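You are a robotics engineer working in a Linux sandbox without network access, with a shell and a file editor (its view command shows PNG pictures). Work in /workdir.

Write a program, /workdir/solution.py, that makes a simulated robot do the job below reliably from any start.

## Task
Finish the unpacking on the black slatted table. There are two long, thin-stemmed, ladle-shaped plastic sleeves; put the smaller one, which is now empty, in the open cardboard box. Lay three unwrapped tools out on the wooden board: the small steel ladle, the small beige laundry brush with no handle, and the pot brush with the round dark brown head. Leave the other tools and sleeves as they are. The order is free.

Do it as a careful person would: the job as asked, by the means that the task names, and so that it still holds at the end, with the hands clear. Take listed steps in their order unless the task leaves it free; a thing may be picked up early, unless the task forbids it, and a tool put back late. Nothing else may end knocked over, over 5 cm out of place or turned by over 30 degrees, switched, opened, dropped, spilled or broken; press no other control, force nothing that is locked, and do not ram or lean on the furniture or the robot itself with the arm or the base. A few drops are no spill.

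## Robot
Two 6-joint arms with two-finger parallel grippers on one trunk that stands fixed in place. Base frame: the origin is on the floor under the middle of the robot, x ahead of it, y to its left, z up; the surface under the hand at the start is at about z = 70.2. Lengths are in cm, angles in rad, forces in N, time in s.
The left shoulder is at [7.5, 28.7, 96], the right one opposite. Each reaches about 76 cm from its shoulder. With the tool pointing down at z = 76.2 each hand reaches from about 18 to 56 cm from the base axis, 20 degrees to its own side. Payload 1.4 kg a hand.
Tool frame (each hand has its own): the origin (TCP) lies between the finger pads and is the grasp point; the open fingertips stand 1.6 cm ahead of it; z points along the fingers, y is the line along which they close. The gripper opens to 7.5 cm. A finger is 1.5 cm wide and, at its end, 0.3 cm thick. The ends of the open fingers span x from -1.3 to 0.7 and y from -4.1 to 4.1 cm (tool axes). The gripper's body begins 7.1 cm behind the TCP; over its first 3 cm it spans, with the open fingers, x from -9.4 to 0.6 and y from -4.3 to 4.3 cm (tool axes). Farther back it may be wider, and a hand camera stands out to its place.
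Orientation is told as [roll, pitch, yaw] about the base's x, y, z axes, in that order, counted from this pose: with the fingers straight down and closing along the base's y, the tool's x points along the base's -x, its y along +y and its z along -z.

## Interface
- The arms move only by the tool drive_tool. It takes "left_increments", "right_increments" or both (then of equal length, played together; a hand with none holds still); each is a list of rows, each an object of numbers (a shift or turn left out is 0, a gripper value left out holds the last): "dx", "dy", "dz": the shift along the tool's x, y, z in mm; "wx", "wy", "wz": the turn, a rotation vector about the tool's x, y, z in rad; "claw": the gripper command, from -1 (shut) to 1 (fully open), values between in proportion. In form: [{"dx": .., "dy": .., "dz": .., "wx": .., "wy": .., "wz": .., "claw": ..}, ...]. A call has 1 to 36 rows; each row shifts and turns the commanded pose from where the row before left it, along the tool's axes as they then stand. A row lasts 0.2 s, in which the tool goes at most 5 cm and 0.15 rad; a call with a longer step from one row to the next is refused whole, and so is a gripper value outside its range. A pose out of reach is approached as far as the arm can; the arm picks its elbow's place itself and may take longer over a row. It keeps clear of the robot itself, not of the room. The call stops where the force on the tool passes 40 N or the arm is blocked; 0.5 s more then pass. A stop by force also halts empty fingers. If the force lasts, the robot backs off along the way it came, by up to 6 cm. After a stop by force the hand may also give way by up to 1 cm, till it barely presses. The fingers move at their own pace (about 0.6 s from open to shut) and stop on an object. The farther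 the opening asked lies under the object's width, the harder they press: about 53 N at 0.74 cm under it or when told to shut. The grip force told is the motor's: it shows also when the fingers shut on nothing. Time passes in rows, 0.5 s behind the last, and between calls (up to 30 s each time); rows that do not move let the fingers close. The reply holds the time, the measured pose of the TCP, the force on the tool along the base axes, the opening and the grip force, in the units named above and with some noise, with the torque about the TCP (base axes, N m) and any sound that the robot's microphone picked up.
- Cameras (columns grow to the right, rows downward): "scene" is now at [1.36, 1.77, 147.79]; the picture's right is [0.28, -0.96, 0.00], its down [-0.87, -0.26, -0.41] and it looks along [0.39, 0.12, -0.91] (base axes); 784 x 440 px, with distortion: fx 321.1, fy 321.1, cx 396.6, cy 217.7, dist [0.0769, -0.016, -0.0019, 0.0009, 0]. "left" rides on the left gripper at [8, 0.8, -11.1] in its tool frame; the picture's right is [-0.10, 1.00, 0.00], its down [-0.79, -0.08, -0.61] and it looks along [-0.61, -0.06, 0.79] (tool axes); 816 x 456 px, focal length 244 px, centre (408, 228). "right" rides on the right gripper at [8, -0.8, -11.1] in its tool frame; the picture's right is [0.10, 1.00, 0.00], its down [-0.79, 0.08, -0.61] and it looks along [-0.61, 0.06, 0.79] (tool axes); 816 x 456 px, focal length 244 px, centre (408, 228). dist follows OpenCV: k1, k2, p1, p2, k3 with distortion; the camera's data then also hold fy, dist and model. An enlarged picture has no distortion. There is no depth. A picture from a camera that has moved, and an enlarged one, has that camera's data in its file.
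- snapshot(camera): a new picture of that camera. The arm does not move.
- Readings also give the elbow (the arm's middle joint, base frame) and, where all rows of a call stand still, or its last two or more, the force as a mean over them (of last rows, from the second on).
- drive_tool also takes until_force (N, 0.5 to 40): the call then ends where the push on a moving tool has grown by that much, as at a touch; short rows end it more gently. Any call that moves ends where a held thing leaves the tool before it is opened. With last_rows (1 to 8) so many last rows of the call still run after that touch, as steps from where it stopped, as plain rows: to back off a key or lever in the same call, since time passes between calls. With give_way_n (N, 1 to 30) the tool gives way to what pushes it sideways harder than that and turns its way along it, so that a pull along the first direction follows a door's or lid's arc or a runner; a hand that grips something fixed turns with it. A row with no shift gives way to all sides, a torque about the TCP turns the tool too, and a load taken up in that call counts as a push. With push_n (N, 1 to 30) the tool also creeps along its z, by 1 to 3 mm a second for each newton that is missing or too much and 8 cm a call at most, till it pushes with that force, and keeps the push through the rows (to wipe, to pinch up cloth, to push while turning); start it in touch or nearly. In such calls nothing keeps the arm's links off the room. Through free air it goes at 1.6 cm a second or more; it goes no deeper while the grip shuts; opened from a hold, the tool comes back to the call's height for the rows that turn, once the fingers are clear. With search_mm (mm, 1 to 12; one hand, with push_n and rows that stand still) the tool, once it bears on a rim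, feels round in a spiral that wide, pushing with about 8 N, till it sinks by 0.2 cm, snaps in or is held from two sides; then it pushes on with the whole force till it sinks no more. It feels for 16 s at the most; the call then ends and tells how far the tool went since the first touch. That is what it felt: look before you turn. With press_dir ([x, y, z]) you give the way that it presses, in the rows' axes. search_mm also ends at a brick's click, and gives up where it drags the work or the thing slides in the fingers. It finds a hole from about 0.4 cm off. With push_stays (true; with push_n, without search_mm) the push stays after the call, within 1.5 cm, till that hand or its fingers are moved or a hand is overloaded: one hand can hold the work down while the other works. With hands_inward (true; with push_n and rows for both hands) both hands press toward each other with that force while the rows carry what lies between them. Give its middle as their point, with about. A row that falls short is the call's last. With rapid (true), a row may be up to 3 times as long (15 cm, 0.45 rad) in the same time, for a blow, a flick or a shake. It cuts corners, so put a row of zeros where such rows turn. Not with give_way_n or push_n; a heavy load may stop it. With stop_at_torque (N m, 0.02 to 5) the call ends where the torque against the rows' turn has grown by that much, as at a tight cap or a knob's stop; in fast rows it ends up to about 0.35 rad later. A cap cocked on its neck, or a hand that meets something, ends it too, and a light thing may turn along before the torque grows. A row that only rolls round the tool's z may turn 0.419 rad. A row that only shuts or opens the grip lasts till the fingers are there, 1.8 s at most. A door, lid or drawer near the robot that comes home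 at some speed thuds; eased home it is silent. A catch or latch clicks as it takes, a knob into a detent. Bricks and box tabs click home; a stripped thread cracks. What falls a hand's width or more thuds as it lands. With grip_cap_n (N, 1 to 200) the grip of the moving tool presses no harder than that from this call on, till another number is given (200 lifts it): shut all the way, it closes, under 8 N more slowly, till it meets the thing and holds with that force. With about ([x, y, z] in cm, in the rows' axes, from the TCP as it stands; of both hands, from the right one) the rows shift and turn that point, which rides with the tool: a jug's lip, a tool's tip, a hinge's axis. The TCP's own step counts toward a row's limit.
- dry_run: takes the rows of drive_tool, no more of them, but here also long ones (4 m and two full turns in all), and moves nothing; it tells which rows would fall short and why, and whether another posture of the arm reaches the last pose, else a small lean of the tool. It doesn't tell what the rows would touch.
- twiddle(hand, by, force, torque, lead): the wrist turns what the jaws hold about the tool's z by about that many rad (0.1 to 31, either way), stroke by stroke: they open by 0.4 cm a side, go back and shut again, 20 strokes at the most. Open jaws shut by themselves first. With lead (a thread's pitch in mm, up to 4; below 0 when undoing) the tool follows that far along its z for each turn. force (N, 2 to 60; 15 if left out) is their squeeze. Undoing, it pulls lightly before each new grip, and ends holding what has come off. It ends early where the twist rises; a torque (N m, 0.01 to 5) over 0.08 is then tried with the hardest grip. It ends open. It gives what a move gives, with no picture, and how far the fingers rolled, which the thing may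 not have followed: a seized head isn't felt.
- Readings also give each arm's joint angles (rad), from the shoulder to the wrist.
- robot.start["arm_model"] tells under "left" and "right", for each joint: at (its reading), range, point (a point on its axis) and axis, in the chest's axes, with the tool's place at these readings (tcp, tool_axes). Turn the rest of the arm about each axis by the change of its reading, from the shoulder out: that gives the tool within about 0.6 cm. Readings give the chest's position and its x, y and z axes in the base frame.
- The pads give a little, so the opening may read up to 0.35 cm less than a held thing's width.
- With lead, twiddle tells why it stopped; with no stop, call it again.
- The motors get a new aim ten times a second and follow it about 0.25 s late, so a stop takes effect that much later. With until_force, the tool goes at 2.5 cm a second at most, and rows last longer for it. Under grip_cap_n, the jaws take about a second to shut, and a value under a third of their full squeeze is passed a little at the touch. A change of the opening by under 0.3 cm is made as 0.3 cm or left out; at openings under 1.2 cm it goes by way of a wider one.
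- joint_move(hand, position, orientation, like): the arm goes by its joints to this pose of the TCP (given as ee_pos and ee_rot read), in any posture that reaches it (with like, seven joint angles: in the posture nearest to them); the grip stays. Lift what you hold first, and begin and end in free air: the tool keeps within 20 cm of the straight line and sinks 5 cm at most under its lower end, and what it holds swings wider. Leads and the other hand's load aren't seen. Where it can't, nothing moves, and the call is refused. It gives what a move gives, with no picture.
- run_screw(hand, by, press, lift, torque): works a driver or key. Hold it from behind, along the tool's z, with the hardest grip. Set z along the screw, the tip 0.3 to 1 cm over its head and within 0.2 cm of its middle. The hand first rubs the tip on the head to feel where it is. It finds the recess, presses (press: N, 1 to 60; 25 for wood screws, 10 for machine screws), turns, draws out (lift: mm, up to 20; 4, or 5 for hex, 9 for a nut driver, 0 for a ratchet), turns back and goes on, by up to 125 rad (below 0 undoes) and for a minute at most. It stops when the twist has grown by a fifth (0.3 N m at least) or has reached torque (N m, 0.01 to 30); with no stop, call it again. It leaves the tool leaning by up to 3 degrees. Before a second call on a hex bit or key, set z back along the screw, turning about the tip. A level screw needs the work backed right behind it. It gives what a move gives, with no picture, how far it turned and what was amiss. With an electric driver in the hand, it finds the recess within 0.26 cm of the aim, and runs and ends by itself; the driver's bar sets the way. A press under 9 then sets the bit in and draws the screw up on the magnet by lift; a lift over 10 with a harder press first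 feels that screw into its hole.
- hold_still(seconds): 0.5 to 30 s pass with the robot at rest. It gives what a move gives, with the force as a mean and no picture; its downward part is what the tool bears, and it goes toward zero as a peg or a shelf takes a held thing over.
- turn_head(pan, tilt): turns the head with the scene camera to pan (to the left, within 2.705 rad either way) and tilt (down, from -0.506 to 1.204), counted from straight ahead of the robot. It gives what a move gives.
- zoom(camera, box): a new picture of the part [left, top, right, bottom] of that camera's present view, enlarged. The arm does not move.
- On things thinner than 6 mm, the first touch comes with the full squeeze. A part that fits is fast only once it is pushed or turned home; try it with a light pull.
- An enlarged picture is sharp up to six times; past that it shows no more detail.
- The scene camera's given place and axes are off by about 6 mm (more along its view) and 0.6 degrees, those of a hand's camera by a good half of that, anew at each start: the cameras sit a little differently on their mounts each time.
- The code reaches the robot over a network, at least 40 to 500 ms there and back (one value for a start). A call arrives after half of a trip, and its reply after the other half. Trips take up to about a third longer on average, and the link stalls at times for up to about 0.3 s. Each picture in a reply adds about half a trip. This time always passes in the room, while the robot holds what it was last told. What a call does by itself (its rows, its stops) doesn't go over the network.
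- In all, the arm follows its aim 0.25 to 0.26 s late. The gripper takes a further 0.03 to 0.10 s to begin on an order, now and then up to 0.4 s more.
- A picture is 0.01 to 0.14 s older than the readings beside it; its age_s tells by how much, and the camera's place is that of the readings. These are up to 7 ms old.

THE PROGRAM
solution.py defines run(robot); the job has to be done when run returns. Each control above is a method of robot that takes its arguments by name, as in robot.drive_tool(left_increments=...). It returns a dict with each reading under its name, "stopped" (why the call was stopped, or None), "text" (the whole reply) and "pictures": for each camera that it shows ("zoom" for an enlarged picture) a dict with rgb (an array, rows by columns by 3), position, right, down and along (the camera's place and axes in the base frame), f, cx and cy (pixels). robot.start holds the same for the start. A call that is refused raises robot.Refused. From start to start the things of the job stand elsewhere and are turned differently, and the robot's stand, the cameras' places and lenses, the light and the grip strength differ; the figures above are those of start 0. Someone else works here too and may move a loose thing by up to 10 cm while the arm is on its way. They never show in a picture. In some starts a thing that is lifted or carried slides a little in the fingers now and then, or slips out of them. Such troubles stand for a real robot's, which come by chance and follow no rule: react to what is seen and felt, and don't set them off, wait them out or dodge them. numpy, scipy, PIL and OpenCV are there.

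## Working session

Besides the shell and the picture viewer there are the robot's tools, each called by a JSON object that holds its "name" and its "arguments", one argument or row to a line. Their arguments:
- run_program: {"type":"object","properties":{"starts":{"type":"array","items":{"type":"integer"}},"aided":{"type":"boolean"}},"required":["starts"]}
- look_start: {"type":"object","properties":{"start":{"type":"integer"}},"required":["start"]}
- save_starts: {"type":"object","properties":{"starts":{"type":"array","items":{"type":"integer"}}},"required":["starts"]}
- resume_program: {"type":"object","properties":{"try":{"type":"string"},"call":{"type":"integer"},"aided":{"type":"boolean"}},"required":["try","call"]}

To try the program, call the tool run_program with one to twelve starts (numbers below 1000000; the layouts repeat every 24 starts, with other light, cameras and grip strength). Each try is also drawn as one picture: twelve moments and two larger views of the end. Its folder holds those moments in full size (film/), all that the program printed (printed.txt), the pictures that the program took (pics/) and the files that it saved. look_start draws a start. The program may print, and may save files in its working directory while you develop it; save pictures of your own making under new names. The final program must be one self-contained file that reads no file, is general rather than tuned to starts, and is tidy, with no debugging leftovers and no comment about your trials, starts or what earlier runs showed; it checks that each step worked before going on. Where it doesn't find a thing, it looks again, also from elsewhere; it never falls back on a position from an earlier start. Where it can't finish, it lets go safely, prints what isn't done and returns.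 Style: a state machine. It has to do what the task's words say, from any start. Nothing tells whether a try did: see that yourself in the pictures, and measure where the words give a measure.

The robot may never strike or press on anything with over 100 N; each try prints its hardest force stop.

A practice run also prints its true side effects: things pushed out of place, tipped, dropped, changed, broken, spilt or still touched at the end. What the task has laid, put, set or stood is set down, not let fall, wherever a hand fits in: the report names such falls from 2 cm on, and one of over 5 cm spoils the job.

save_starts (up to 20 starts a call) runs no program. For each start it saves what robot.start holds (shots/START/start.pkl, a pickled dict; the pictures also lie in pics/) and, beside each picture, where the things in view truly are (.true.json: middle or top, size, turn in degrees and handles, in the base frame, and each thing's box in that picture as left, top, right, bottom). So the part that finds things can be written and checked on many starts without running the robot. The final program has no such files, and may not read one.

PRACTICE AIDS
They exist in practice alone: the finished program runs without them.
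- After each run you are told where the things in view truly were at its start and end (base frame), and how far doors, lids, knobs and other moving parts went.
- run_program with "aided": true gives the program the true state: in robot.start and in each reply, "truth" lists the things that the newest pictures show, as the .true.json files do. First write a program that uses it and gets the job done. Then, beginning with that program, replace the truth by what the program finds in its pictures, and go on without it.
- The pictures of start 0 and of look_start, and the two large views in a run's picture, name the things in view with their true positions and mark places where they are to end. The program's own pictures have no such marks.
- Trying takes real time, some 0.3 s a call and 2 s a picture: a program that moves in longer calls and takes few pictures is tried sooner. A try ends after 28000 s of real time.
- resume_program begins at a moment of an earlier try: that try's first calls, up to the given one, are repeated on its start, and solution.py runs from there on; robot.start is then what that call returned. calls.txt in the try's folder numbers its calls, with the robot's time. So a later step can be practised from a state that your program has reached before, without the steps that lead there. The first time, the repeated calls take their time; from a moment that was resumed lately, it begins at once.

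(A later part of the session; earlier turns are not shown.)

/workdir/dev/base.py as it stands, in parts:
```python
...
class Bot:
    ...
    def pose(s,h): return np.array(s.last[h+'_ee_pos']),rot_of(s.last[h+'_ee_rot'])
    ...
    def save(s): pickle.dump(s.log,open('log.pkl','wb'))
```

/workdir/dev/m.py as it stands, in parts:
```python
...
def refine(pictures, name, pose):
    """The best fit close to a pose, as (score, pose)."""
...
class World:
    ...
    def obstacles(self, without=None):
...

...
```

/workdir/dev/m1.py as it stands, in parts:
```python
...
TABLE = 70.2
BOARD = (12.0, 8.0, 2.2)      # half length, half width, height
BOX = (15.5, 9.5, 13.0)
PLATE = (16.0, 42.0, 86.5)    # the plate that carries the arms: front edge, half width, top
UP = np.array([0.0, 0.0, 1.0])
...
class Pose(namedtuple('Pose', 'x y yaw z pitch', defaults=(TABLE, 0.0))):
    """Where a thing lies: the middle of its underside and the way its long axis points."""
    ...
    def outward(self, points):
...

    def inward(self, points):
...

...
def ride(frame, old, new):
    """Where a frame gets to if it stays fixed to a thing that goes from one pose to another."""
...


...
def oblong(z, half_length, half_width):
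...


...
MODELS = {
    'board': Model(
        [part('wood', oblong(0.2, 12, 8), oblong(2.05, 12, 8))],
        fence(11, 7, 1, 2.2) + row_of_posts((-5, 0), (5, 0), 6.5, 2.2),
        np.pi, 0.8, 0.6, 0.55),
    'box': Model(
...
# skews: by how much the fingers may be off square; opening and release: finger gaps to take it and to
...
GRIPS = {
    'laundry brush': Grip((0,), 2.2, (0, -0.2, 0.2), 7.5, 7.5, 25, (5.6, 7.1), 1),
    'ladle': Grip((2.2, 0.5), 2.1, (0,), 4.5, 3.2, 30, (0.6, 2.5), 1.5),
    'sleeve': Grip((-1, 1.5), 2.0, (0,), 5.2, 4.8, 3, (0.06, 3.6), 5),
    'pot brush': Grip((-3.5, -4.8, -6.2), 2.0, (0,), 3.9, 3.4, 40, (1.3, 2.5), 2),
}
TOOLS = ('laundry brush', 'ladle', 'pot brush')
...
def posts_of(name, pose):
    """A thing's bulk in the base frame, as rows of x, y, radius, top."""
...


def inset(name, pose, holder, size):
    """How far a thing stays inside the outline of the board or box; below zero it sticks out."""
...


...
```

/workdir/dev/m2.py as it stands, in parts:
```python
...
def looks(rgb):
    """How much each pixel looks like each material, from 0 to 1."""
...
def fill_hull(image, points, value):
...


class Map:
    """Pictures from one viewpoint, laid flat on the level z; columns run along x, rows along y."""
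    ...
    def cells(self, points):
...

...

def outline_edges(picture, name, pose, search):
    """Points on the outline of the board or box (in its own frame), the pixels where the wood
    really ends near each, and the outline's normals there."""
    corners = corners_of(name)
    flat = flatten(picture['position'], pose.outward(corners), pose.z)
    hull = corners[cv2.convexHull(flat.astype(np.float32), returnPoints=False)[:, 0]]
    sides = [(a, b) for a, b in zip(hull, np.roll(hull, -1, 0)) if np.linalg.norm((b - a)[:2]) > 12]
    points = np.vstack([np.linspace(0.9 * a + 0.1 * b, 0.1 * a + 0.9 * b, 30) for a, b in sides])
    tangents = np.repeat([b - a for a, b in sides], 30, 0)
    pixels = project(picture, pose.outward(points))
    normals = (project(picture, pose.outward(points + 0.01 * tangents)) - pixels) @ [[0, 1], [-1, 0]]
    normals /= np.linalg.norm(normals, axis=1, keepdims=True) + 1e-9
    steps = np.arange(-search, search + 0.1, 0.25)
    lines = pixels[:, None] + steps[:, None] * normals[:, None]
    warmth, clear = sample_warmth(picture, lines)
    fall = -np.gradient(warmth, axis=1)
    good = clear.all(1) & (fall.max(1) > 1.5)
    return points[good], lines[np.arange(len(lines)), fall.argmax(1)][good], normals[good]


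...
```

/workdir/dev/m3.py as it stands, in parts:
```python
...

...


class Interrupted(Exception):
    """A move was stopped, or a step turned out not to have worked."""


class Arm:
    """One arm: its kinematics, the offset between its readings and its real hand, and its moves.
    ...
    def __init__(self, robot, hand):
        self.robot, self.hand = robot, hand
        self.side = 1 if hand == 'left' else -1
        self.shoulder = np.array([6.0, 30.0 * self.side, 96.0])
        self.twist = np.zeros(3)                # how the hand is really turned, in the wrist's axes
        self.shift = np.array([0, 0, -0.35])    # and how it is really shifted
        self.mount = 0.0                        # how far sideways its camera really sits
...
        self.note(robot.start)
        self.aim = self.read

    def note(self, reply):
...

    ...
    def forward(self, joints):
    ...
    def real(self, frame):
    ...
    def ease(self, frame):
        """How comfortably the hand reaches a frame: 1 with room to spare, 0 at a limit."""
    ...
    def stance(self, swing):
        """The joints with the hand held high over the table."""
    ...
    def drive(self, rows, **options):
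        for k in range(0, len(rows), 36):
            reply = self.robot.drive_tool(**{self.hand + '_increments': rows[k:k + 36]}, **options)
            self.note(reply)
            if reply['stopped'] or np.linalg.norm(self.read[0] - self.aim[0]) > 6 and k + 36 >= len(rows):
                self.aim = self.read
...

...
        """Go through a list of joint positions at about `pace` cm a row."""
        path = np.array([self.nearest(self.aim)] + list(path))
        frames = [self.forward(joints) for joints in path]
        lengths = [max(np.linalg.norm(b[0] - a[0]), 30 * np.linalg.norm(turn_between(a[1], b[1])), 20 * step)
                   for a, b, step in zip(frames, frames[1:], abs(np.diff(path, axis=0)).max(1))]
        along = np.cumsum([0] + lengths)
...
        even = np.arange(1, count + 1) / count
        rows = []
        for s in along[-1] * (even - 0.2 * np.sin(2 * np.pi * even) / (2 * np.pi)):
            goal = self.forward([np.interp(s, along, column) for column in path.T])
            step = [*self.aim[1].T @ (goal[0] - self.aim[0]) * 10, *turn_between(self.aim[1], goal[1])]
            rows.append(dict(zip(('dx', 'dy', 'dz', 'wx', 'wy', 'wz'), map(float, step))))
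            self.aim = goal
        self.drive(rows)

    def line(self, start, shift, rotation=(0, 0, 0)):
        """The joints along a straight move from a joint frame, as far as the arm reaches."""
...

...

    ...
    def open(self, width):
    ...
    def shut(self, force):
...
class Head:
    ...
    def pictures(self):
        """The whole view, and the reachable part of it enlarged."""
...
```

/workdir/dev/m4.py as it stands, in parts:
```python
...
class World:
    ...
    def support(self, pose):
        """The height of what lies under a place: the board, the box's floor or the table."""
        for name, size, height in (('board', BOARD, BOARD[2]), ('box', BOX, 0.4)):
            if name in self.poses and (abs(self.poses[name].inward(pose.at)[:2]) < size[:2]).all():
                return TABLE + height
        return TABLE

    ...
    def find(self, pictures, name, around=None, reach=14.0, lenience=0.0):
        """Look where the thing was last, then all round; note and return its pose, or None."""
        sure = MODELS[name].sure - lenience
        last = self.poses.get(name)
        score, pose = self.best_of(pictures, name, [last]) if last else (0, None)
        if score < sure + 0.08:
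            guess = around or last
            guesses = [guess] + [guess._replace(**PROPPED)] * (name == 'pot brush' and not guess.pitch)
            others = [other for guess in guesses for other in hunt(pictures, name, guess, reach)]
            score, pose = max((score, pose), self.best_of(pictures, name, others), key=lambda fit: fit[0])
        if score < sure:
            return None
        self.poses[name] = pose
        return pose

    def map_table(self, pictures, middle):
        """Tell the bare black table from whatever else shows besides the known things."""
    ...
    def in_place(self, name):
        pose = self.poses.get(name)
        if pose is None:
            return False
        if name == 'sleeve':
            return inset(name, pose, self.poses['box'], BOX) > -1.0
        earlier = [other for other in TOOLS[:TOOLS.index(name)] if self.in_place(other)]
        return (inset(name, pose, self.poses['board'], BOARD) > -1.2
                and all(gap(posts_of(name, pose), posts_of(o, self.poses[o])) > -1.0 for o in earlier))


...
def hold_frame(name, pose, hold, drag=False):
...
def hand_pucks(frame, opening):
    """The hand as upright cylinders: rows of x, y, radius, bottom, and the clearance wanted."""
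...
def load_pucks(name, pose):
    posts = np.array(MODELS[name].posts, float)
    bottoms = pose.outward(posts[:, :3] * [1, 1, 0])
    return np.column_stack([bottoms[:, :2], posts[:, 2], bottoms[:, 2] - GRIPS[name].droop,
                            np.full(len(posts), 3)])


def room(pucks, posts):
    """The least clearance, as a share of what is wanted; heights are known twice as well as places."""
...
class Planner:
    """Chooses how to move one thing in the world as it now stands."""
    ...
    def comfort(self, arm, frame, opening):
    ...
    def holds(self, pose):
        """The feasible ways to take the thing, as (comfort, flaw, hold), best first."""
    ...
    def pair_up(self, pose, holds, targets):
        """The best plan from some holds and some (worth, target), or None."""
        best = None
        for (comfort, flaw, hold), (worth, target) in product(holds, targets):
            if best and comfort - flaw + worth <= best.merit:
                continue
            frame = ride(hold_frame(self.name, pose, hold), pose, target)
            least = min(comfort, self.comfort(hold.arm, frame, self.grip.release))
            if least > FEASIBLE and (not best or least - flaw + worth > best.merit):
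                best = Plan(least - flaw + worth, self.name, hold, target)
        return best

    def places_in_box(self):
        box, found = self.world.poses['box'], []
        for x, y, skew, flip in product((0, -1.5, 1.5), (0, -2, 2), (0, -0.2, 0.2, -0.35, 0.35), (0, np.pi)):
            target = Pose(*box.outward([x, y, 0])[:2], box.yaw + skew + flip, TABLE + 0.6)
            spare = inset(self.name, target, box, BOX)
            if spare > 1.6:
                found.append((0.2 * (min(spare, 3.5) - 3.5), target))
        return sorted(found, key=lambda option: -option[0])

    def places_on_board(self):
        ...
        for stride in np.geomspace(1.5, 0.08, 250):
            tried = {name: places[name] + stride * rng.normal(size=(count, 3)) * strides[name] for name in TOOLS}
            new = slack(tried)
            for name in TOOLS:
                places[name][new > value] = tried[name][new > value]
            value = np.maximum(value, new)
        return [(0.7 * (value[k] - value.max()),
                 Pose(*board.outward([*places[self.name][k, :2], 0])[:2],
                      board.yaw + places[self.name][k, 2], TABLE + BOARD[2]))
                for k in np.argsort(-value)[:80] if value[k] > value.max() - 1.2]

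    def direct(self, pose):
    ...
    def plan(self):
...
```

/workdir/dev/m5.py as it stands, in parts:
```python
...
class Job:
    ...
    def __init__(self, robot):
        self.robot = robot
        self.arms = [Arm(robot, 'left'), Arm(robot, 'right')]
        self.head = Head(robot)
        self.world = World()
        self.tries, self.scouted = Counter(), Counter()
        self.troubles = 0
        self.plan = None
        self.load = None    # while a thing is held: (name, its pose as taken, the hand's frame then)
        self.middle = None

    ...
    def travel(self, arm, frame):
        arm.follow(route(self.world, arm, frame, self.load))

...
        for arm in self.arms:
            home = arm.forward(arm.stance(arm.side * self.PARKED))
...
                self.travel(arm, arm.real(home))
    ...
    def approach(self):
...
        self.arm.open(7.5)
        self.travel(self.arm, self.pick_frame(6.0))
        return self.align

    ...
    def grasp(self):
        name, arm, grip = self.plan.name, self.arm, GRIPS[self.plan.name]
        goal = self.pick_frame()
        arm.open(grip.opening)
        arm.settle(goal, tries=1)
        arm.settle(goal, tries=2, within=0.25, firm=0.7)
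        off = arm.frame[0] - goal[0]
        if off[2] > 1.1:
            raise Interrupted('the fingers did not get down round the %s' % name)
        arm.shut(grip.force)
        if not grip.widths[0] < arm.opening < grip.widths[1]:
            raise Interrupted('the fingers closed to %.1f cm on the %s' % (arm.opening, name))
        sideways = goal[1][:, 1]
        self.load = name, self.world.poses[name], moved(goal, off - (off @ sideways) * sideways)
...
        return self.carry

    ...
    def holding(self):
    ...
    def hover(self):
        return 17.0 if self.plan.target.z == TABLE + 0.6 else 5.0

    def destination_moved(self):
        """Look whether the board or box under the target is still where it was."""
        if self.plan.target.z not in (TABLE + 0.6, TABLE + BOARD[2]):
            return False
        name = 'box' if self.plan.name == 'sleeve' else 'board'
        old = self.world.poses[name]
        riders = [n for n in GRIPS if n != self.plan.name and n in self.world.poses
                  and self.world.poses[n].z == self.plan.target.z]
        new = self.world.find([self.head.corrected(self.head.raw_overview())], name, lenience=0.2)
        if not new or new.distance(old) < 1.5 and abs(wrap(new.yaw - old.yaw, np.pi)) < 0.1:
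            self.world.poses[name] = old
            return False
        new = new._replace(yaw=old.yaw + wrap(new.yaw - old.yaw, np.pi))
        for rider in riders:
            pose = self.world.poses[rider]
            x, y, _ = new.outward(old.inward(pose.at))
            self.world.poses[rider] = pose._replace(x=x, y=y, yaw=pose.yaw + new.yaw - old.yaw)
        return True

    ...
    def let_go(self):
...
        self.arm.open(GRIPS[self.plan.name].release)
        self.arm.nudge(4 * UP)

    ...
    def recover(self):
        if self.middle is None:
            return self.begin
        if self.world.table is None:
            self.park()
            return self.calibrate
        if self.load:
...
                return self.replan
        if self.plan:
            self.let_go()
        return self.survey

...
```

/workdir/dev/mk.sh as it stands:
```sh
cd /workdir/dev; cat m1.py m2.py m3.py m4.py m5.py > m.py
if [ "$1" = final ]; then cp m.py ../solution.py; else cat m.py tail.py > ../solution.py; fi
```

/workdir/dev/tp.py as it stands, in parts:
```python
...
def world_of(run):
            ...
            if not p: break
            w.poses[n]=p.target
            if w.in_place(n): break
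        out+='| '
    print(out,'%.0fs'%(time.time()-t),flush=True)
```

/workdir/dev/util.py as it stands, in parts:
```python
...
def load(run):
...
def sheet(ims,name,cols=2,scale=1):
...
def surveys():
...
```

```bash
cd /workdir/dev && python - <<'EOF'
import re
def sub(f,a,b,n=1):
    s=open(f).read(); assert s.count(a)>=1,(f,a); open(f,'w').write(s.replace(a,b,n))
sub('m1.py',"""# let it go; force: the squeeze; widths: the gaps at which it is held.
Grip = namedtuple('Grip', 'places height skews opening release force widths')""","""# let it go; force: the squeeze; widths: the gaps at which it is held; droop: how far its ends may hang.
Grip = namedtuple('Grip', 'places height skews opening release force widths droop')""")
sub('m1.py',"25, (5.6, 7.1))","25, (5.6, 7.1), 1)")
sub('m1.py',"30, (0.6, 2.5))","30, (0.6, 2.5), 1.5)")
sub('m1.py',"4.8, 8, (0.06, 3.6))","4.8, 3, (0.06, 3.6), 5)")
sub('m1.py',"40, (1.3, 2.5))","40, (1.3, 2.5), 2)")
sub('m4.py',"bottoms[:, 2] - 1, np.full(len(posts), 3)])","bottoms[:, 2] - GRIPS[name].droop,\n                            np.full(len(posts), 3)])")
sub('m3.py',"""        self.note(robot.start)
""","""        self.top_pace = FREE_PACE
        self.note(robot.start)
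""")
sub('m3.py',"""class Interrupted(Exception):""","""FREE_PACE, LADEN_PACE, FINE_PACE, CREEP_PACE = 3.2, 1.5, 0.8, 0.1    # cm a row


class Interrupted(Exception):""")
sub('m3.py',"""                raise Interrupted(reply['stopped'] or 'the %s arm fell short' % self.hand)""","""                raise Interrupted((reply['stopped'] or 'the arm fell short').split(' (the')[0])""")
sub('m3.py',"def follow(self, path, pace):","def follow(self, path, pace=FREE_PACE):")
sub('m3.py',"count = int(along[-1] / pace * 1.2) + 1","count = int(along[-1] / min(pace, self.top_pace) * 1.2) + 1")
sub('m3.py',"""    def nudge(self, shift, rotation=(0, 0, 0), pace=0.8):
        self.follow(self.line(self.aim, shift, rotation), pace)""","""    def nudge(self, shift, rotation=(0, 0, 0)):
        self.follow(self.line(self.aim, shift, rotation), FINE_PACE)""")
sub('m5.py',"""    FREE, LADEN = 3.2, 1.5    # cm a row
""","")
sub('m5.py',"""self.load), self.LADEN if self.load else self.FREE)

    def park(self):
        for arm in self.arms:
            home = arm.forward(arm.stance(arm.side * self.PARKED))
            if np.linalg.norm(arm.aim[0] - home[0]) > 1:""","""self.load))

    def park(self, but=None):
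        for arm in self.arms:
            home = arm.forward(arm.stance(arm.side * self.PARKED))
            if arm is not but and np.linalg.norm(arm.aim[0] - home[0]) > 1:""")
sub('m5.py',"""        for other in self.arms:
            if other is not self.arm:
                home = other.forward(other.stance(other.side * self.PARKED))
                if np.linalg.norm(other.aim[0] - home[0]) > 1:
                    self.travel(other, other.real(home))
""","""        self.park(but=self.arm)
""")
sub('m5.py',"* UP, pace=0.7)","* UP)")
sub('m5.py',"""(off @ sideways) * sideways)
""","""(off @ sideways) * sideways)
        arm.top_pace = LADEN_PACE
""")
sub('m5.py',"""        self.load = None
        self.arm.open(GRIPS""","""        self.load, self.arm.top_pace = None, FREE_PACE
        self.arm.open(GRIPS""")
sub('m5.py',"""        if self.load and self.holding():
            self.arm.nudge(3 * UP)
            return self.replan
""","""        if self.load:
            self.arm.shut(GRIPS[self.plan.name].force)
            if self.holding():
                self.arm.top_pace = max(CREEP_PACE, self.arm.top_pace / 4)
                self.arm.nudge(2 * UP)
                return self.replan
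""")
EOF
sh mk.sh; cat > t1.py <<'EOF'
from tp import *
run=[r for r in surveys() if r.endswith('start'+sys.argv[1])][0]; n=sys.argv[2]
w,pics=world_of(run); arms=[Arm(R,'left'),Arm(R,'right')]
true=dict(w.poses)
for k in w.poses: w.poses[k]=refine(pics,k,w.poses[k])[1]
e=np.mean([w.poses[k].at-true[k].at for k in('sleeve','laundry brush','pot brush')],0)
w.map_table(pics,Pose(52,-5,0)); w.poses=true; w.clutter[:,:2]-=e[:2]; w.table.low=w.table.low-e[:2]
print({k:np.round(v[:3],1).tolist() for k,v in w.poses.items()})
P=Planner(w,arms,n); pose=w.poses[n]; H=P.holds(pose); print(len(H),len(P.targets))
for c,f,h in H[:int(sys.argv[3])]:
    o=[]
    for wo,t in P.targets:
        fr=ride(hold_frame(n,pose,h),pose,t); o.append((min(h.arm.ease(fr),room(hand_pucks(fr,P.grip.release),P.posts))+wo,h.arm.ease(fr),room(hand_pucks(fr,P.grip.release),P.posts),wo,t.x,t.y,np.degrees(t.yaw)))
    fr=hold_frame(n,pose,h)
    print(h.arm.hand[0],'pl %.1f hd %.0f l %.0f ease %.2f room %.2f flaw %.2f'%(h.place,np.degrees(h.heading),np.degrees(h.lean),h.arm.ease(fr),room(hand_pucks(fr,P.grip.opening),P.posts),f),np.array(max(o)))
EOF
python t1.py 2 ladle 12; python t1.py 8 sleeve 14
```

```text
{'board': [35.0, -28.0, 0.0], 'box': [29.7, 16.8, -1.6], 'sleeve': [55.1, -3.4, 0.1], 'ladle': [29.5, -14.2, 3.1], 'laundry brush': [57.7, -28.2, -2.1], 'pot brush': [73.2, 27.2, 0.3], 'cup': [50.5, -40.0, 0.0]}
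12 80
r pl 2.2 hd 180 l -10 ease 1.00 room 1.19 flaw 0.08 [   1.      1.      1.46    0.     34.45  -33.14 -187.09]
r pl 2.2 hd 180 l -20 ease 1.00 room 1.50 flaw 0.12 [   0.92    1.      2.03   -0.08   34.34  -24.28 -185.33]
r pl 0.5 hd 180 l 0 ease 1.00 room 1.07 flaw 0.14 [   1.      1.      1.36    0.     34.45  -33.14 -187.09]
r pl 0.5 hd 180 l -10 ease 1.00 room 1.50 flaw 0.18 [   0.92    1.      2.22   -0.08   34.34  -24.28 -185.33]
r pl 0.5 hd 180 l -20 ease 1.00 room 1.51 flaw 0.22 [   0.92    1.      2.03   -0.08   34.34  -24.28 -185.33]
l pl 0.5 hd 180 l 0 ease 0.81 room 1.07 flaw 0.14 [  -3.92   -3.84    2.5    -0.08   34.21  -22.61 -173.12]
l pl 2.2 hd 180 l 0 ease 1.00 room 0.51 flaw 0.04 [  -3.58   -3.49    2.1    -0.08   34.21  -22.61 -173.12]
r pl 2.2 hd 180 l 0 ease 1.00 room 0.51 flaw 0.04 [   1.      1.      2.03    0.     34.45  -33.14 -187.09]
l pl 0.5 hd 180 l 10 ease 1.00 room 0.48 flaw 0.11 [  -3.1    -3.02    2.06   -0.08   34.21  -22.61 -173.12]
r pl 0.5 hd 180 l 10 ease 1.00 room 0.48 flaw 0.11 [   1.      1.      2.02    0.     34.45  -33.14 -187.09]
l pl 2.2 hd 0 l 0 ease 0.17 room 0.53 flaw 0.04 [  -2.13   -2.04    2.     -0.08   34.21  -22.61 -173.12]
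l pl 2.2 hd 180 l -10 ease 0.16 room 1.19 flaw 0.08 [  -4.42   -4.34    2.22   -0.08   34.21  -22.61 -173.12]
{'board': [40.0, -28.0, 0.0], 'box': [35.1, 22.7, -1.5], 'sleeve': [60.1, -3.4, 0.1], 'ladle': [28.7, -12.9, -0.4], 'laundry brush': [71.9, -30.7, 1.8], 'pot brush': [78.2, 27.2, 0.3], 'cup': [55.5, -40.0, 0.0]}
10 78
r pl -1.0 hd 0 l 28 ease 0.55 room 0.15 flaw 0.08 [  0.05   0.23   0.05   0.    33.11  22.53 106.46]
r pl -1.0 hd 0 l 35 ease 1.00 room 0.15 flaw 0.12 [ 0.33  0.93  0.52 -0.19 36.96 24.37 74.95]
l pl -1.0 hd 0 l 50 ease 1.00 room 0.21 flaw 0.18 [  0.11   1.     0.29  -0.19  37.22  21.38 -64.95]
r pl -1.0 hd 0 l 50 ease 1.00 room 0.21 flaw 0.18 [ 0.11  1.    0.29 -0.19 36.96 24.37 74.95]
l pl -1.0 hd 0 l 41 ease 0.44 room 0.17 flaw 0.14 [ 0.21  0.75  0.4  -0.19 36.96 24.37 74.95]
r pl -1.0 hd 0 l 41 ease 1.00 room 0.17 flaw 0.14 [ 0.21  1.    0.4  -0.19 36.96 24.37 74.95]
l pl -1.0 hd 0 l 46 ease 1.00 room 0.19 flaw 0.16 [ 0.14  0.38  0.33 -0.19 36.96 24.37 74.95]
r pl -1.0 hd 0 l 46 ease 1.00 room 0.19 flaw 0.16 [ 0.14  1.    0.33 -0.19 36.96 24.37 74.95]
l pl -1.0 hd 0 l 54 ease 1.00 room 0.17 flaw 0.20 [  0.1    1.     0.28  -0.19  37.22  21.38 -64.95]
r pl -1.0 hd 0 l 54 ease 1.00 room 0.17 flaw 0.20 [ 0.1   1.    0.28 -0.19 36.96 24.37 74.95]
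```

```bash
cd /workdir/dev && cat >> t1.py <<'EOF'
def why(pucks,posts):
    beside=cdist(pucks[:,:2],posts[:,:2])-pucks[:,2:3]-posts[:,2]; c=np.maximum(beside,2*(pucks[:,3:4]-posts[:,3]))/pucks[:,4:5]
    i,j=np.unravel_index(c.argmin(),c.shape); return i,pucks[i],posts[j],c.min()
h=H[0][2]; print(*why(hand_pucks(hold_frame(n,pose,h),P.grip.opening),P.posts))
im=cv2.resize(np.uint8(np.clip(w.table.rgb*1.3,0,255)),None,fx=4,fy=4,interpolation=cv2.INTER_CUBIC)
for x,y,r,t in w.obstacles(): cv2.circle(im,tuple(np.round((((x,y)-w.table.low)/.4+.5)*4).astype(int).tolist()),int(r*10),(255,0,0) if r==.4 else (0,255,0),1)
for x,y,r,t,_ in hand_pucks(hold_frame(n,pose,h),P.grip.opening): cv2.circle(im,tuple(np.round((((x,y)-w.table.low)/.4+.5)*4).astype(int).tolist()),int(r*10),(0,200,255),1)
from util import sheet
sheet([im[150:1050,250:1100]],'a',1)
EOF
python t1.py 8 sleeve 0
```

```text
{'board': [40.0, -28.0, 0.0], 'box': [35.1, 22.7, -1.5], 'sleeve': [60.1, -3.4, 0.1], 'ladle': [28.7, -12.9, -0.4], 'laundry brush': [71.9, -30.7, 1.8], 'pot brush': [78.2, 27.2, 0.3], 'cup': [55.5, -40.0, 0.0]}
10 78
1 [59.57 -6.19  0.45 71.35  1.  ] [59.7  -7.18  0.4  72.4 ] 0.15424831686364582
```

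View /workdir/pics/a.png

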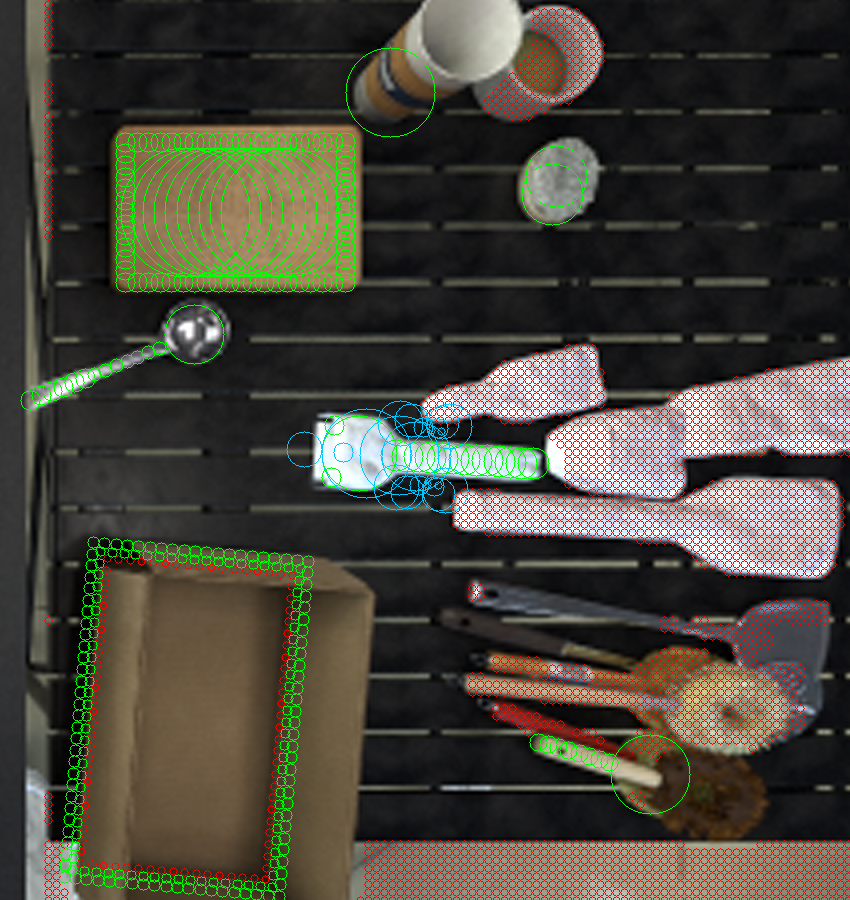

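```bash
cd /workdir/dev && cat > ed.py <<'EOF'
def sub(f,a,b,n=1):
    s=open(f).read(); assert s.count(a)>=1,(f,a); open(f,'w').write(s.replace(a,b,n))
EOF
python - <<'EOF'
from ed import sub
sub('m1.py',"Grip((-1, 1.5), 2.0, (0,), 5.2, 4.8,","Grip((-2, -0.8), 2.0, (0,), 4.6, 4.6,")
sub('m4.py',"""        for x, y, skew, flip in product((0, -1.5, 1.5), (0, -2, 2), (0, -0.2, 0.2, -0.35, 0.35), (0, np.pi)):
            target = Pose(*box.outward([x, y, 0])[:2], box.yaw + skew + flip, TABLE + 0.6)
            spare = inset(self.name, target, box, BOX)
            if spare > 1.6:
                found.append((0.2 * (min(spare, 3.5) - 3.5), target))
""","""        for x, y, skew, flip in product((0, -1.5, 1.5, -2.8, 2.8), (0, -2, 2), (0, -0.25, 0.25), (0, np.pi)):
            target = Pose(*box.outward([x, y, 0])[:2], box.yaw + skew + flip, TABLE + 0.6)
            spare = inset(self.name, target, box, BOX)
            if spare > 1.2:
                found += [(0.1 * (min(spare, 3.5) - 3.5) - 0.3 * abs(pitch), target._replace(pitch=pitch))
                          for pitch in (0, -0.2, 0.2, -0.4, 0.4)]
""")
EOF
sh mk.sh; export OMP_NUM_THREADS=1; (python tp.py 0 2 3 4 5 6 7 8 9 10 11 > o1.txt 2>&1 & python tp.py 12 13 14 15 17 18 19 20 21 22 23 > o2.txt 2>&1; wait); cat o1.txt o2.txt
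```

```text
0  r 0.89 x0.0 l28>(34,-28,-156) | r 0.99 x2.2 l10>(40,-23,-7) | r 0.45 x-2.0 l28>(35,18,76) | l 0.95 x-4.8 l54>(40,-11,0) r 0.34 x-3.5 l10>(39,-32,14) |  24s
2  Dr 0.93 x0.0 l20>(56,-23,-120) r 0.74 x0.0 l10>(34,-28,166) | r 1.57 x2.2 l-10>(36,-13,-180) r -0.06 x0.5 l28>(35,-23,-173) | r 0.63 x-0.8 l20>(30,18,76) | l 1.46 x-3.5 l46>(38,-11,0) r 0.53 x-6.2 l10>(38,-33,14) |  42s
3  r 0.64 x0.0 l41>(27,-30,71) | r 0.85 x2.2 l-20>(33,-33,36) | r 0.80 x-2.0 l10>(31,17,88) | l 0.80 x-3.5 l41>(34,-17,0) r 0.96 x-3.5 l0>(38,-37,14) |  3s
4  r 0.88 x0.0 l35>(34,-28,-156) | r 0.99 x2.2 l10>(40,-23,-7) | r 0.25 x-2.0 l28>(39,13,-12) | l 1.25 x-4.8 l54>(40,-11,0) r 0.34 x-3.5 l10>(39,-32,14) |  23s
5  r 0.83 x0.0 l35>(34,-28,-156) | r 0.99 x2.2 l10>(40,-23,-7) | l 0.49 x-2.0 l41>(38,20,-115) | l 1.05 x-4.8 l54>(40,-11,0) r 0.34 x-3.5 l10>(39,-32,14) |  23s
6  r 0.83 x0.0 l-20>(29,-33,-156) | r 0.43 x2.2 l-10>(35,-28,-7) | l 0.45 x-2.0 l41>(39,19,74) | l 1.47 x-3.5 l46>(38,-17,0) r 0.34 x-3.5 l10>(34,-37,14) |  23s
7  r 0.81 x0.0 l28>(27,-30,71) | r 0.85 x2.2 l-20>(33,-33,36) | r 0.71 x-2.0 l10>(32,16,71) | l 1.26 x-3.5 l46>(36,-17,0) r 0.99 x-3.5 l10>(38,-37,14) |  3s
8  Dr 0.53 x0.0 l46>(60,-27,122) r 0.92 x0.0 l28>(34,-28,-156) | r 0.99 x2.2 l10>(40,-23,-7) | l 0.18 x-2.0 l41>(35,23,-71) | l 1.00 x-4.8 l54>(40,-11,0) r 0.34 x-3.5 l10>(39,-32,14) |  23s
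9  r 0.95 x0.0 l20>(34,-23,166) | l -0.06 x0.5 l28>(35,-18,-173) | l 0.49 x-2.0 l20>(28,16,-95) | l 1.30 x-3.5 l41>(38,-9,15) r 0.56 x-6.2 l0>(38,-28,14) |  21s
10 r 0.39 x0.0 l20>(28,-26,138) | r 0.96 x2.2 l0>(35,-18,-7) | l 0.60 x-2.0 l20>(27,22,-76) | l 0.43 x-3.5 l46>(35,-24,-28) |  3s
11 r 0.88 x0.0 l35>(34,-28,-156) | r 0.99 x2.2 l10>(40,-23,-7) | r 0.63 x-2.0 l28>(32,19,66) | l 1.14 x-4.8 l54>(40,-11,0) r 0.34 x-3.5 l10>(39,-32,14) |  23s
12 r 0.78 x0.0 l35>(34,-33,4) | r 0.06 x0.5 l10>(35,-38,174) | r 0.72 x-2.0 l10>(27,17,76) | l 1.47 x-3.5 l46>(38,-17,0) r 0.35 x-6.2 l0>(38,-28,-14) |  24s
13 r 0.27 x0.0 l46>(28,-28,78) | r 0.88 x2.2 l-20>(35,-23,-7) | r 0.47 x-2.0 l20>(36,15,8) | l 0.79 x-3.5 l41>(34,-11,0) r 0.94 x-3.5 l0>(36,-33,14) |  3s
14 Dr 0.90 x0.0 l28>(58,-21,-68) r 0.91 x0.0 l-10>(34,-23,166) | r 1.52 x2.2 l-10>(36,-43,-180) r -0.06 x0.5 l28>(35,-18,-173) | l 0.60 x-2.0 l20>(33,19,-16) | l 1.47 x-3.5 l41>(36,-7,0) r 0.56 x-6.2 l0>(38,-28,14) |  38s
15 Dr 0.90 x0.0 l28>(58,-31,79) r 0.70 x0.0 l10>(28,-36,138) | r 0.88 x2.2 l-20>(35,-28,-7) | r 0.49 x-2.0 l10>(30,12,104) | l 1.47 x-3.5 l46>(38,-17,0) r 0.52 x-3.5 l35>(35,-34,-28) |  24s
17 r 0.85 x0.0 l20>(27,-30,71) | r 0.97 x2.2 l10>(33,-33,36) | r 0.58 x-2.0 l10>(30,13,76) | l 0.80 x-3.5 l41>(34,-17,0) r 0.96 x-3.5 l0>(38,-37,14) |  3s
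18 Dr 0.89 x0.0 l28>(60,-23,-55) r 0.84 x0.0 l28>(38,-28,-26) | r 0.11 x0.5 l46>(39,-23,-173) | r 0.22 x-2.0 l28>(32,15,84) | l 1.15 x-4.8 l54>(46,-11,0) r 0.27 x-6.2 l0>(43,-33,14) |  24s
19 r 0.59 x0.0 l0>(29,-33,-156) | r 0.88 x2.2 l-20>(35,-28,-7) | r 0.55 x-2.0 l10>(33,17,70) | l 1.47 x-3.5 l46>(38,-17,0) r 0.34 x-3.5 l10>(34,-37,14) |  23s
20 r 0.64 x0.0 l50>(32,-25,71) | r 0.97 x2.2 l10>(38,-28,36) | r 0.47 x-0.8 l35>(39,15,-1) | l 1.03 x-4.8 l54>(40,-11,0) r 0.99 x-3.5 l10>(43,-32,14) |  3s
21 Dr 0.90 x0.0 l28>(60,-31,-68) r 0.81 x0.0 l28>(27,-30,71) | r 0.85 x2.2 l-20>(33,-33,36) | r 0.65 x-2.0 l10>(35,16,168) | l 0.80 x-3.5 l41>(34,-17,0) r 0.96 x-3.5 l0>(38,-37,14) |  4s
22 r 0.33 x0.0 l35>(34,-28,-156) | r 0.99 x2.2 l10>(40,-23,-7) | r 0.35 x-2.0 l28>(34,18,78) | l 1.02 x-4.8 l54>(40,-11,0) r 0.34 x-3.5 l10>(39,-32,14) |  24s
23 Dr 0.84 x0.0 l46>(60,-19,129) r 0.88 x0.0 l35>(34,-23,166) | r 1.47 x2.2 l-20>(34,-43,-180) r -0.06 x0.5 l28>(35,-18,-173) | l 0.80 x-2.0 l28>(35,20,3) | l 1.27 x-3.5 l41>(42,-7,0) r 0.53 x-6.2 l10>(38,-28,14) |  44s
```

```bash
cd /workdir/dev && python - <<'EOF'
from ed import sub
sub('tp.py',"""            w.poses[n]=p.target
""","""            fr=ride(hold_frame(n,w.poses[n],p.hold),w.poses[n],p.target); hands[n]=hand_pucks(fr,GRIPS[n].release)
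            w.poses[n]=p.target
""")
sub('tp.py',"    true=dict(w.poses)\n","    true=dict(w.poses); hands={}\n")
sub('tp.py',"""    print(out,""","""    b=w.poses['board']; im=np.full((220,300,3),40,np.uint8); px=lambda q:tuple(np.round(b.inward([q[0],q[1],0])[:2]*[10,-10]+[150,110]).astype(int).tolist())
    cv2.rectangle(im,(30,30),(270,190),(150,110,70),-1)
    for n,c in zip(TOOLS,((230,230,200),(160,160,255),(90,40,20))):
        for q in posts_of(n,w.poses[n]): cv2.circle(im,px(q),int(q[2]*10),c,-1)
        for q in hands.get(n,np.zeros((0,5)))[:4]: cv2.circle(im,px(q),int(q[2]*10),(255,0,0),1)
    cv2.putText(im,k,(2,16),0,.6,(255,255,255)); np.save('/tmp/lay%02d.npy'%int(k),im)
    print(out,""")
sub('m4.py',"""        best = None
        for plan in islice(filter(None, plans), 40):
            onward = self.direct(plan.target)
            if onward and (not best or plan.merit + onward.merit > best[0]):
                best = plan.merit + onward.merit, plan
                if onward.merit > 0.65:
                    break
        return best and best[1]
""","""        pairs = ((plan, self.direct(plan.target)) for plan in islice(filter(None, plans), 40))
        helpful = islice((pair for pair in pairs if pair[1]), 6)
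        return max(helpful, key=lambda pair: pair[0].merit + pair[1].merit, default=(None,))[0]
""")
EOF
sh mk.sh; cat > tpall.sh <<'EOF'
export OMP_NUM_THREADS=1; rm -f /tmp/lay*.npy
python tp.py $1 > o1.txt 2>&1 & python tp.py $2 > o2.txt 2>&1; wait; cat o1.txt o2.txt
python -c "
import glob,numpy as np,util
util.sheet([np.load(f) for f in sorted(glob.glob('/tmp/lay*.npy'))],'a',4)"
EOF
sh tpall.sh "0 3 9 10" "12 13 18 15" >/dev/null
```

```text
(no output)
```

View /workdir/pics/a.png

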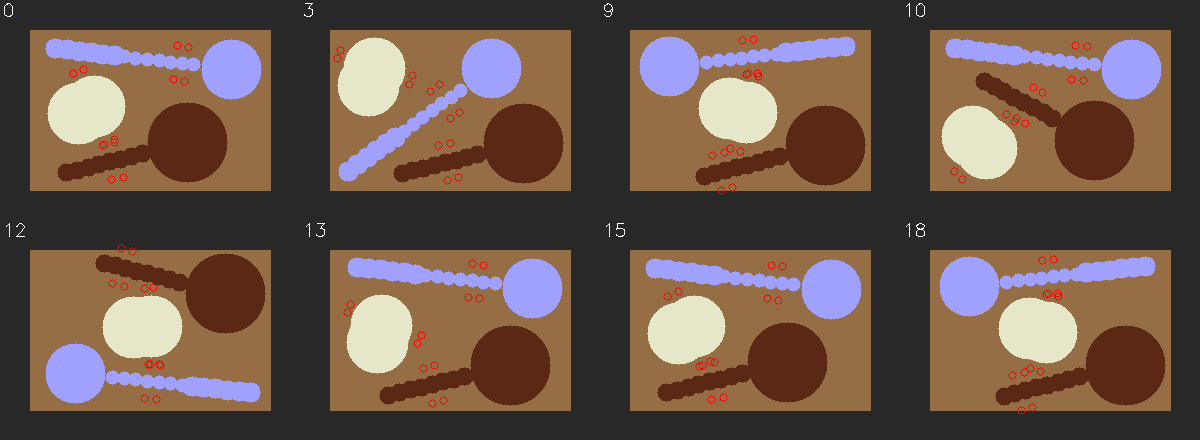

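```bash
cd /workdir/dev && python - <<'EOF'
from ed import sub
sub('m1.py',"4.5, 3.2, 30","4.5, 2.7, 30")
sub('m1.py',"3.9, 3.4, 40","3.9, 2.9, 40")
sub('m4.py',"self.comfort(hold.arm, frame, self.grip.release))","self.comfort(hold.arm, frame, self.grip.release - 0.5))")
sub('m4.py',"""        sure = MODELS[name].sure - lenience
""","""        if name == 'sleeve' and white_in_box(pictures, self.poses['box']) > 8:
            self.poses[name] = self.poses['box']._replace(z=BOX_FLOOR)
            return self.poses[name]
        sure = MODELS[name].sure - lenience
""")
sub('m4.py',"""        for name, size, height in (('board', BOARD, BOARD[2]), ('box', BOX, 0.4)):
            if name in self.poses and (abs(self.poses[name].inward(pose.at)[:2]) < size[:2]).all():
                return TABLE + height
""","""        for name, size, height in (('board', BOARD, BOARD_TOP), ('box', BOX, BOX_FLOOR)):
            if name in self.poses and (abs(self.poses[name].inward(pose.at)[:2]) < size[:2]).all():
                return height
""")
sub('m4.py',"box.yaw + skew + flip, TABLE + 0.6)","box.yaw + skew + flip, BOX_FLOOR)")
sub('m4.py',"places[self.name][k, 2], TABLE + BOARD[2]))","places[self.name][k, 2], BOARD_TOP))")
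sub('m4.py',"return inset(name, pose, self.poses['box'], BOX) > -1.0","return pose.z == BOX_FLOOR")
sub('m5.py',"self.plan.target.z == TABLE + 0.6","self.plan.target.z == BOX_FLOOR")
sub('m5.py',"not in (TABLE + 0.6, TABLE + BOARD[2])","not in (BOX_FLOOR, BOARD_TOP)")
sub('m1.py',"PLATE = (","BOARD_TOP, BOX_FLOOR = TABLE + BOARD[2], TABLE + 0.6\nPLATE = (")
sub('m2.py',"""def outline_edges(""",'''def white_in_box(pictures, box):
    """The area of white that shows in the box's mouth: the soft sleeve, however it has folded."""
    rim = box.outward(oblong(BOX[2], BOX[0] - 0.5, BOX[1] - 0.5))
    if pictures[0]['position'][2] < rim[0, 2] + 10:
        return 0.0
    view = Map(pictures, rim[:, :2].min(0), rim[:, :2].max(0), rim[0, 2], 0.3)
    mouth = np.zeros_like(view.seen)
    fill_hull(mouth, view.cells(rim), 1.0)
    return ((view.looks['white'] > 0.25) * view.seen * mouth).sum() * view.cell ** 2


def outline_edges(''')
EOF
sh mk.sh; cat > t2.py <<'EOF'
from tp import *
o=[]
for run in surveys():
    w,pics=world_of(run); b=refine(pics,'box',w.poses['box'])[1]; o.append('%s:%.1f'%(run.split('start')[1],white_in_box(pics,b)))
print(*o)
EOF
python t2.py; sh tpall.sh "0 2 9" "12 14 18" | cut -c1-200
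```

```text
0:0.0 1:384.2 2:0.0 3:0.0 4:0.0 5:0.0 6:0.0 7:0.0 8:0.0 9:0.0 10:0.6 11:0.0 12:0.0 13:0.0 14:0.0 15:0.0 17:51.0 18:0.1 19:0.0 20:0.0 21:0.0 22:98.8 23:8.1
0  r 0.89 x0.0 l28>(34,-28,-156) | r 0.99 x2.2 l10>(40,-23,-7) | r 0.45 x-2.0 l28>(35,18,76) | l 0.95 x-4.8 l54>(40,-11,0) r 0.84 x-3.5 l10>(39,-32,14) |  6s
2  Dr 0.93 x0.0 l20>(58,-23,-120) r 0.52 x0.0 l10>(34,-28,166) | r 0.26 x0.5 l10>(35,-23,-173) | r 0.63 x-0.8 l20>(30,18,76) | l 1.46 x-3.5 l46>(38,-11,0) r 0.67 x-6.2 l10>(38,-33,14) |  7s
9  r 0.95 x0.0 l20>(34,-23,166) | l 0.42 x0.5 l35>(35,-18,-173) | l 0.49 x-2.0 l20>(28,16,-95) | l 1.30 x-3.5 l41>(38,-9,15) r 0.67 x-6.2 l10>(38,-28,14) |  6s
12 r 0.78 x0.0 l35>(34,-33,4) | r 0.56 x0.5 l10>(35,-38,174) | r 0.72 x-2.0 l10>(27,17,76) | l 1.47 x-3.5 l46>(38,-17,0) r 0.67 x-6.2 l10>(38,-28,-14) |  7s
14 Dr 0.90 x0.0 l28>(56,-21,-68) r 0.99 x0.0 l10>(34,-23,166) | r 0.27 x0.5 l10>(35,-18,-173) | l 0.60 x-2.0 l20>(33,19,-16) | l 1.47 x-3.5 l41>(36,-7,0) r 0.56 x-6.2 l0>(38,-28,14) |  7s
18 Dr 0.90 x0.0 l28>(60,-23,-135) r 0.95 x0.0 l20>(39,-28,166) | r 0.42 x0.5 l35>(40,-23,-173) | r 0.22 x-2.0 l28>(32,15,84) | l 1.16 x-4.8 l54>(42,-11,0) r 0.67 x-6.2 l10>(43,-33,14) |  8s
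```

{"name": "run_program", "arguments": {
  "starts": [0],
  "aided": true
}}

```text
start 0: the program ran to its end; ended at 411 s after 200 calls; force stops 0; side effects: none; picture: runs/025_start0/film.png
truly, at the start (base frame, cm): sauce ladle sleeve middle [59.9, -3.5, 70.9]; dispatch carton middle [34.7, 16.8, 76.7], turned -90.0 degrees; sauce ladle middle [28.4, -12.7, 70.6], turned -1.0 degrees; wooden board middle [40.0, -28.0, 71.3], turned 0.0 degrees; laundry brush middle [61.0, -27.5, 71.4], turned -155.0 degrees; coir pot brush middle [77.7, 27.1, 74.6], turned 16.0 degrees; paper cup middle [55.5, -40.0, 75.8], turned -90.0 degrees
truly, at the end (base frame, cm): sauce ladle sleeve middle [36.9, 17.5, 71.7]; dispatch carton middle [34.7, 16.8, 76.7], turned -90.0 degrees; sauce ladle middle [41.0, -23.0, 73.0], turned -7.0 degrees; wooden board middle [40.0, -28.0, 71.3], turned 0.0 degrees; laundry brush middle [32.9, -27.9, 73.6], turned 157.0 degrees; coir pot brush middle [78.3, 27.4, 74.4], turned 14.0 degrees
Interrupted in grasp: the fingers did not get down round the pot brush
Interrupted in grasp: the fingers closed to 0.0 cm on the pot brush
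Interrupted in grasp: the fingers closed to 0.0 cm on the pot brush
Not done: pot brush.
```

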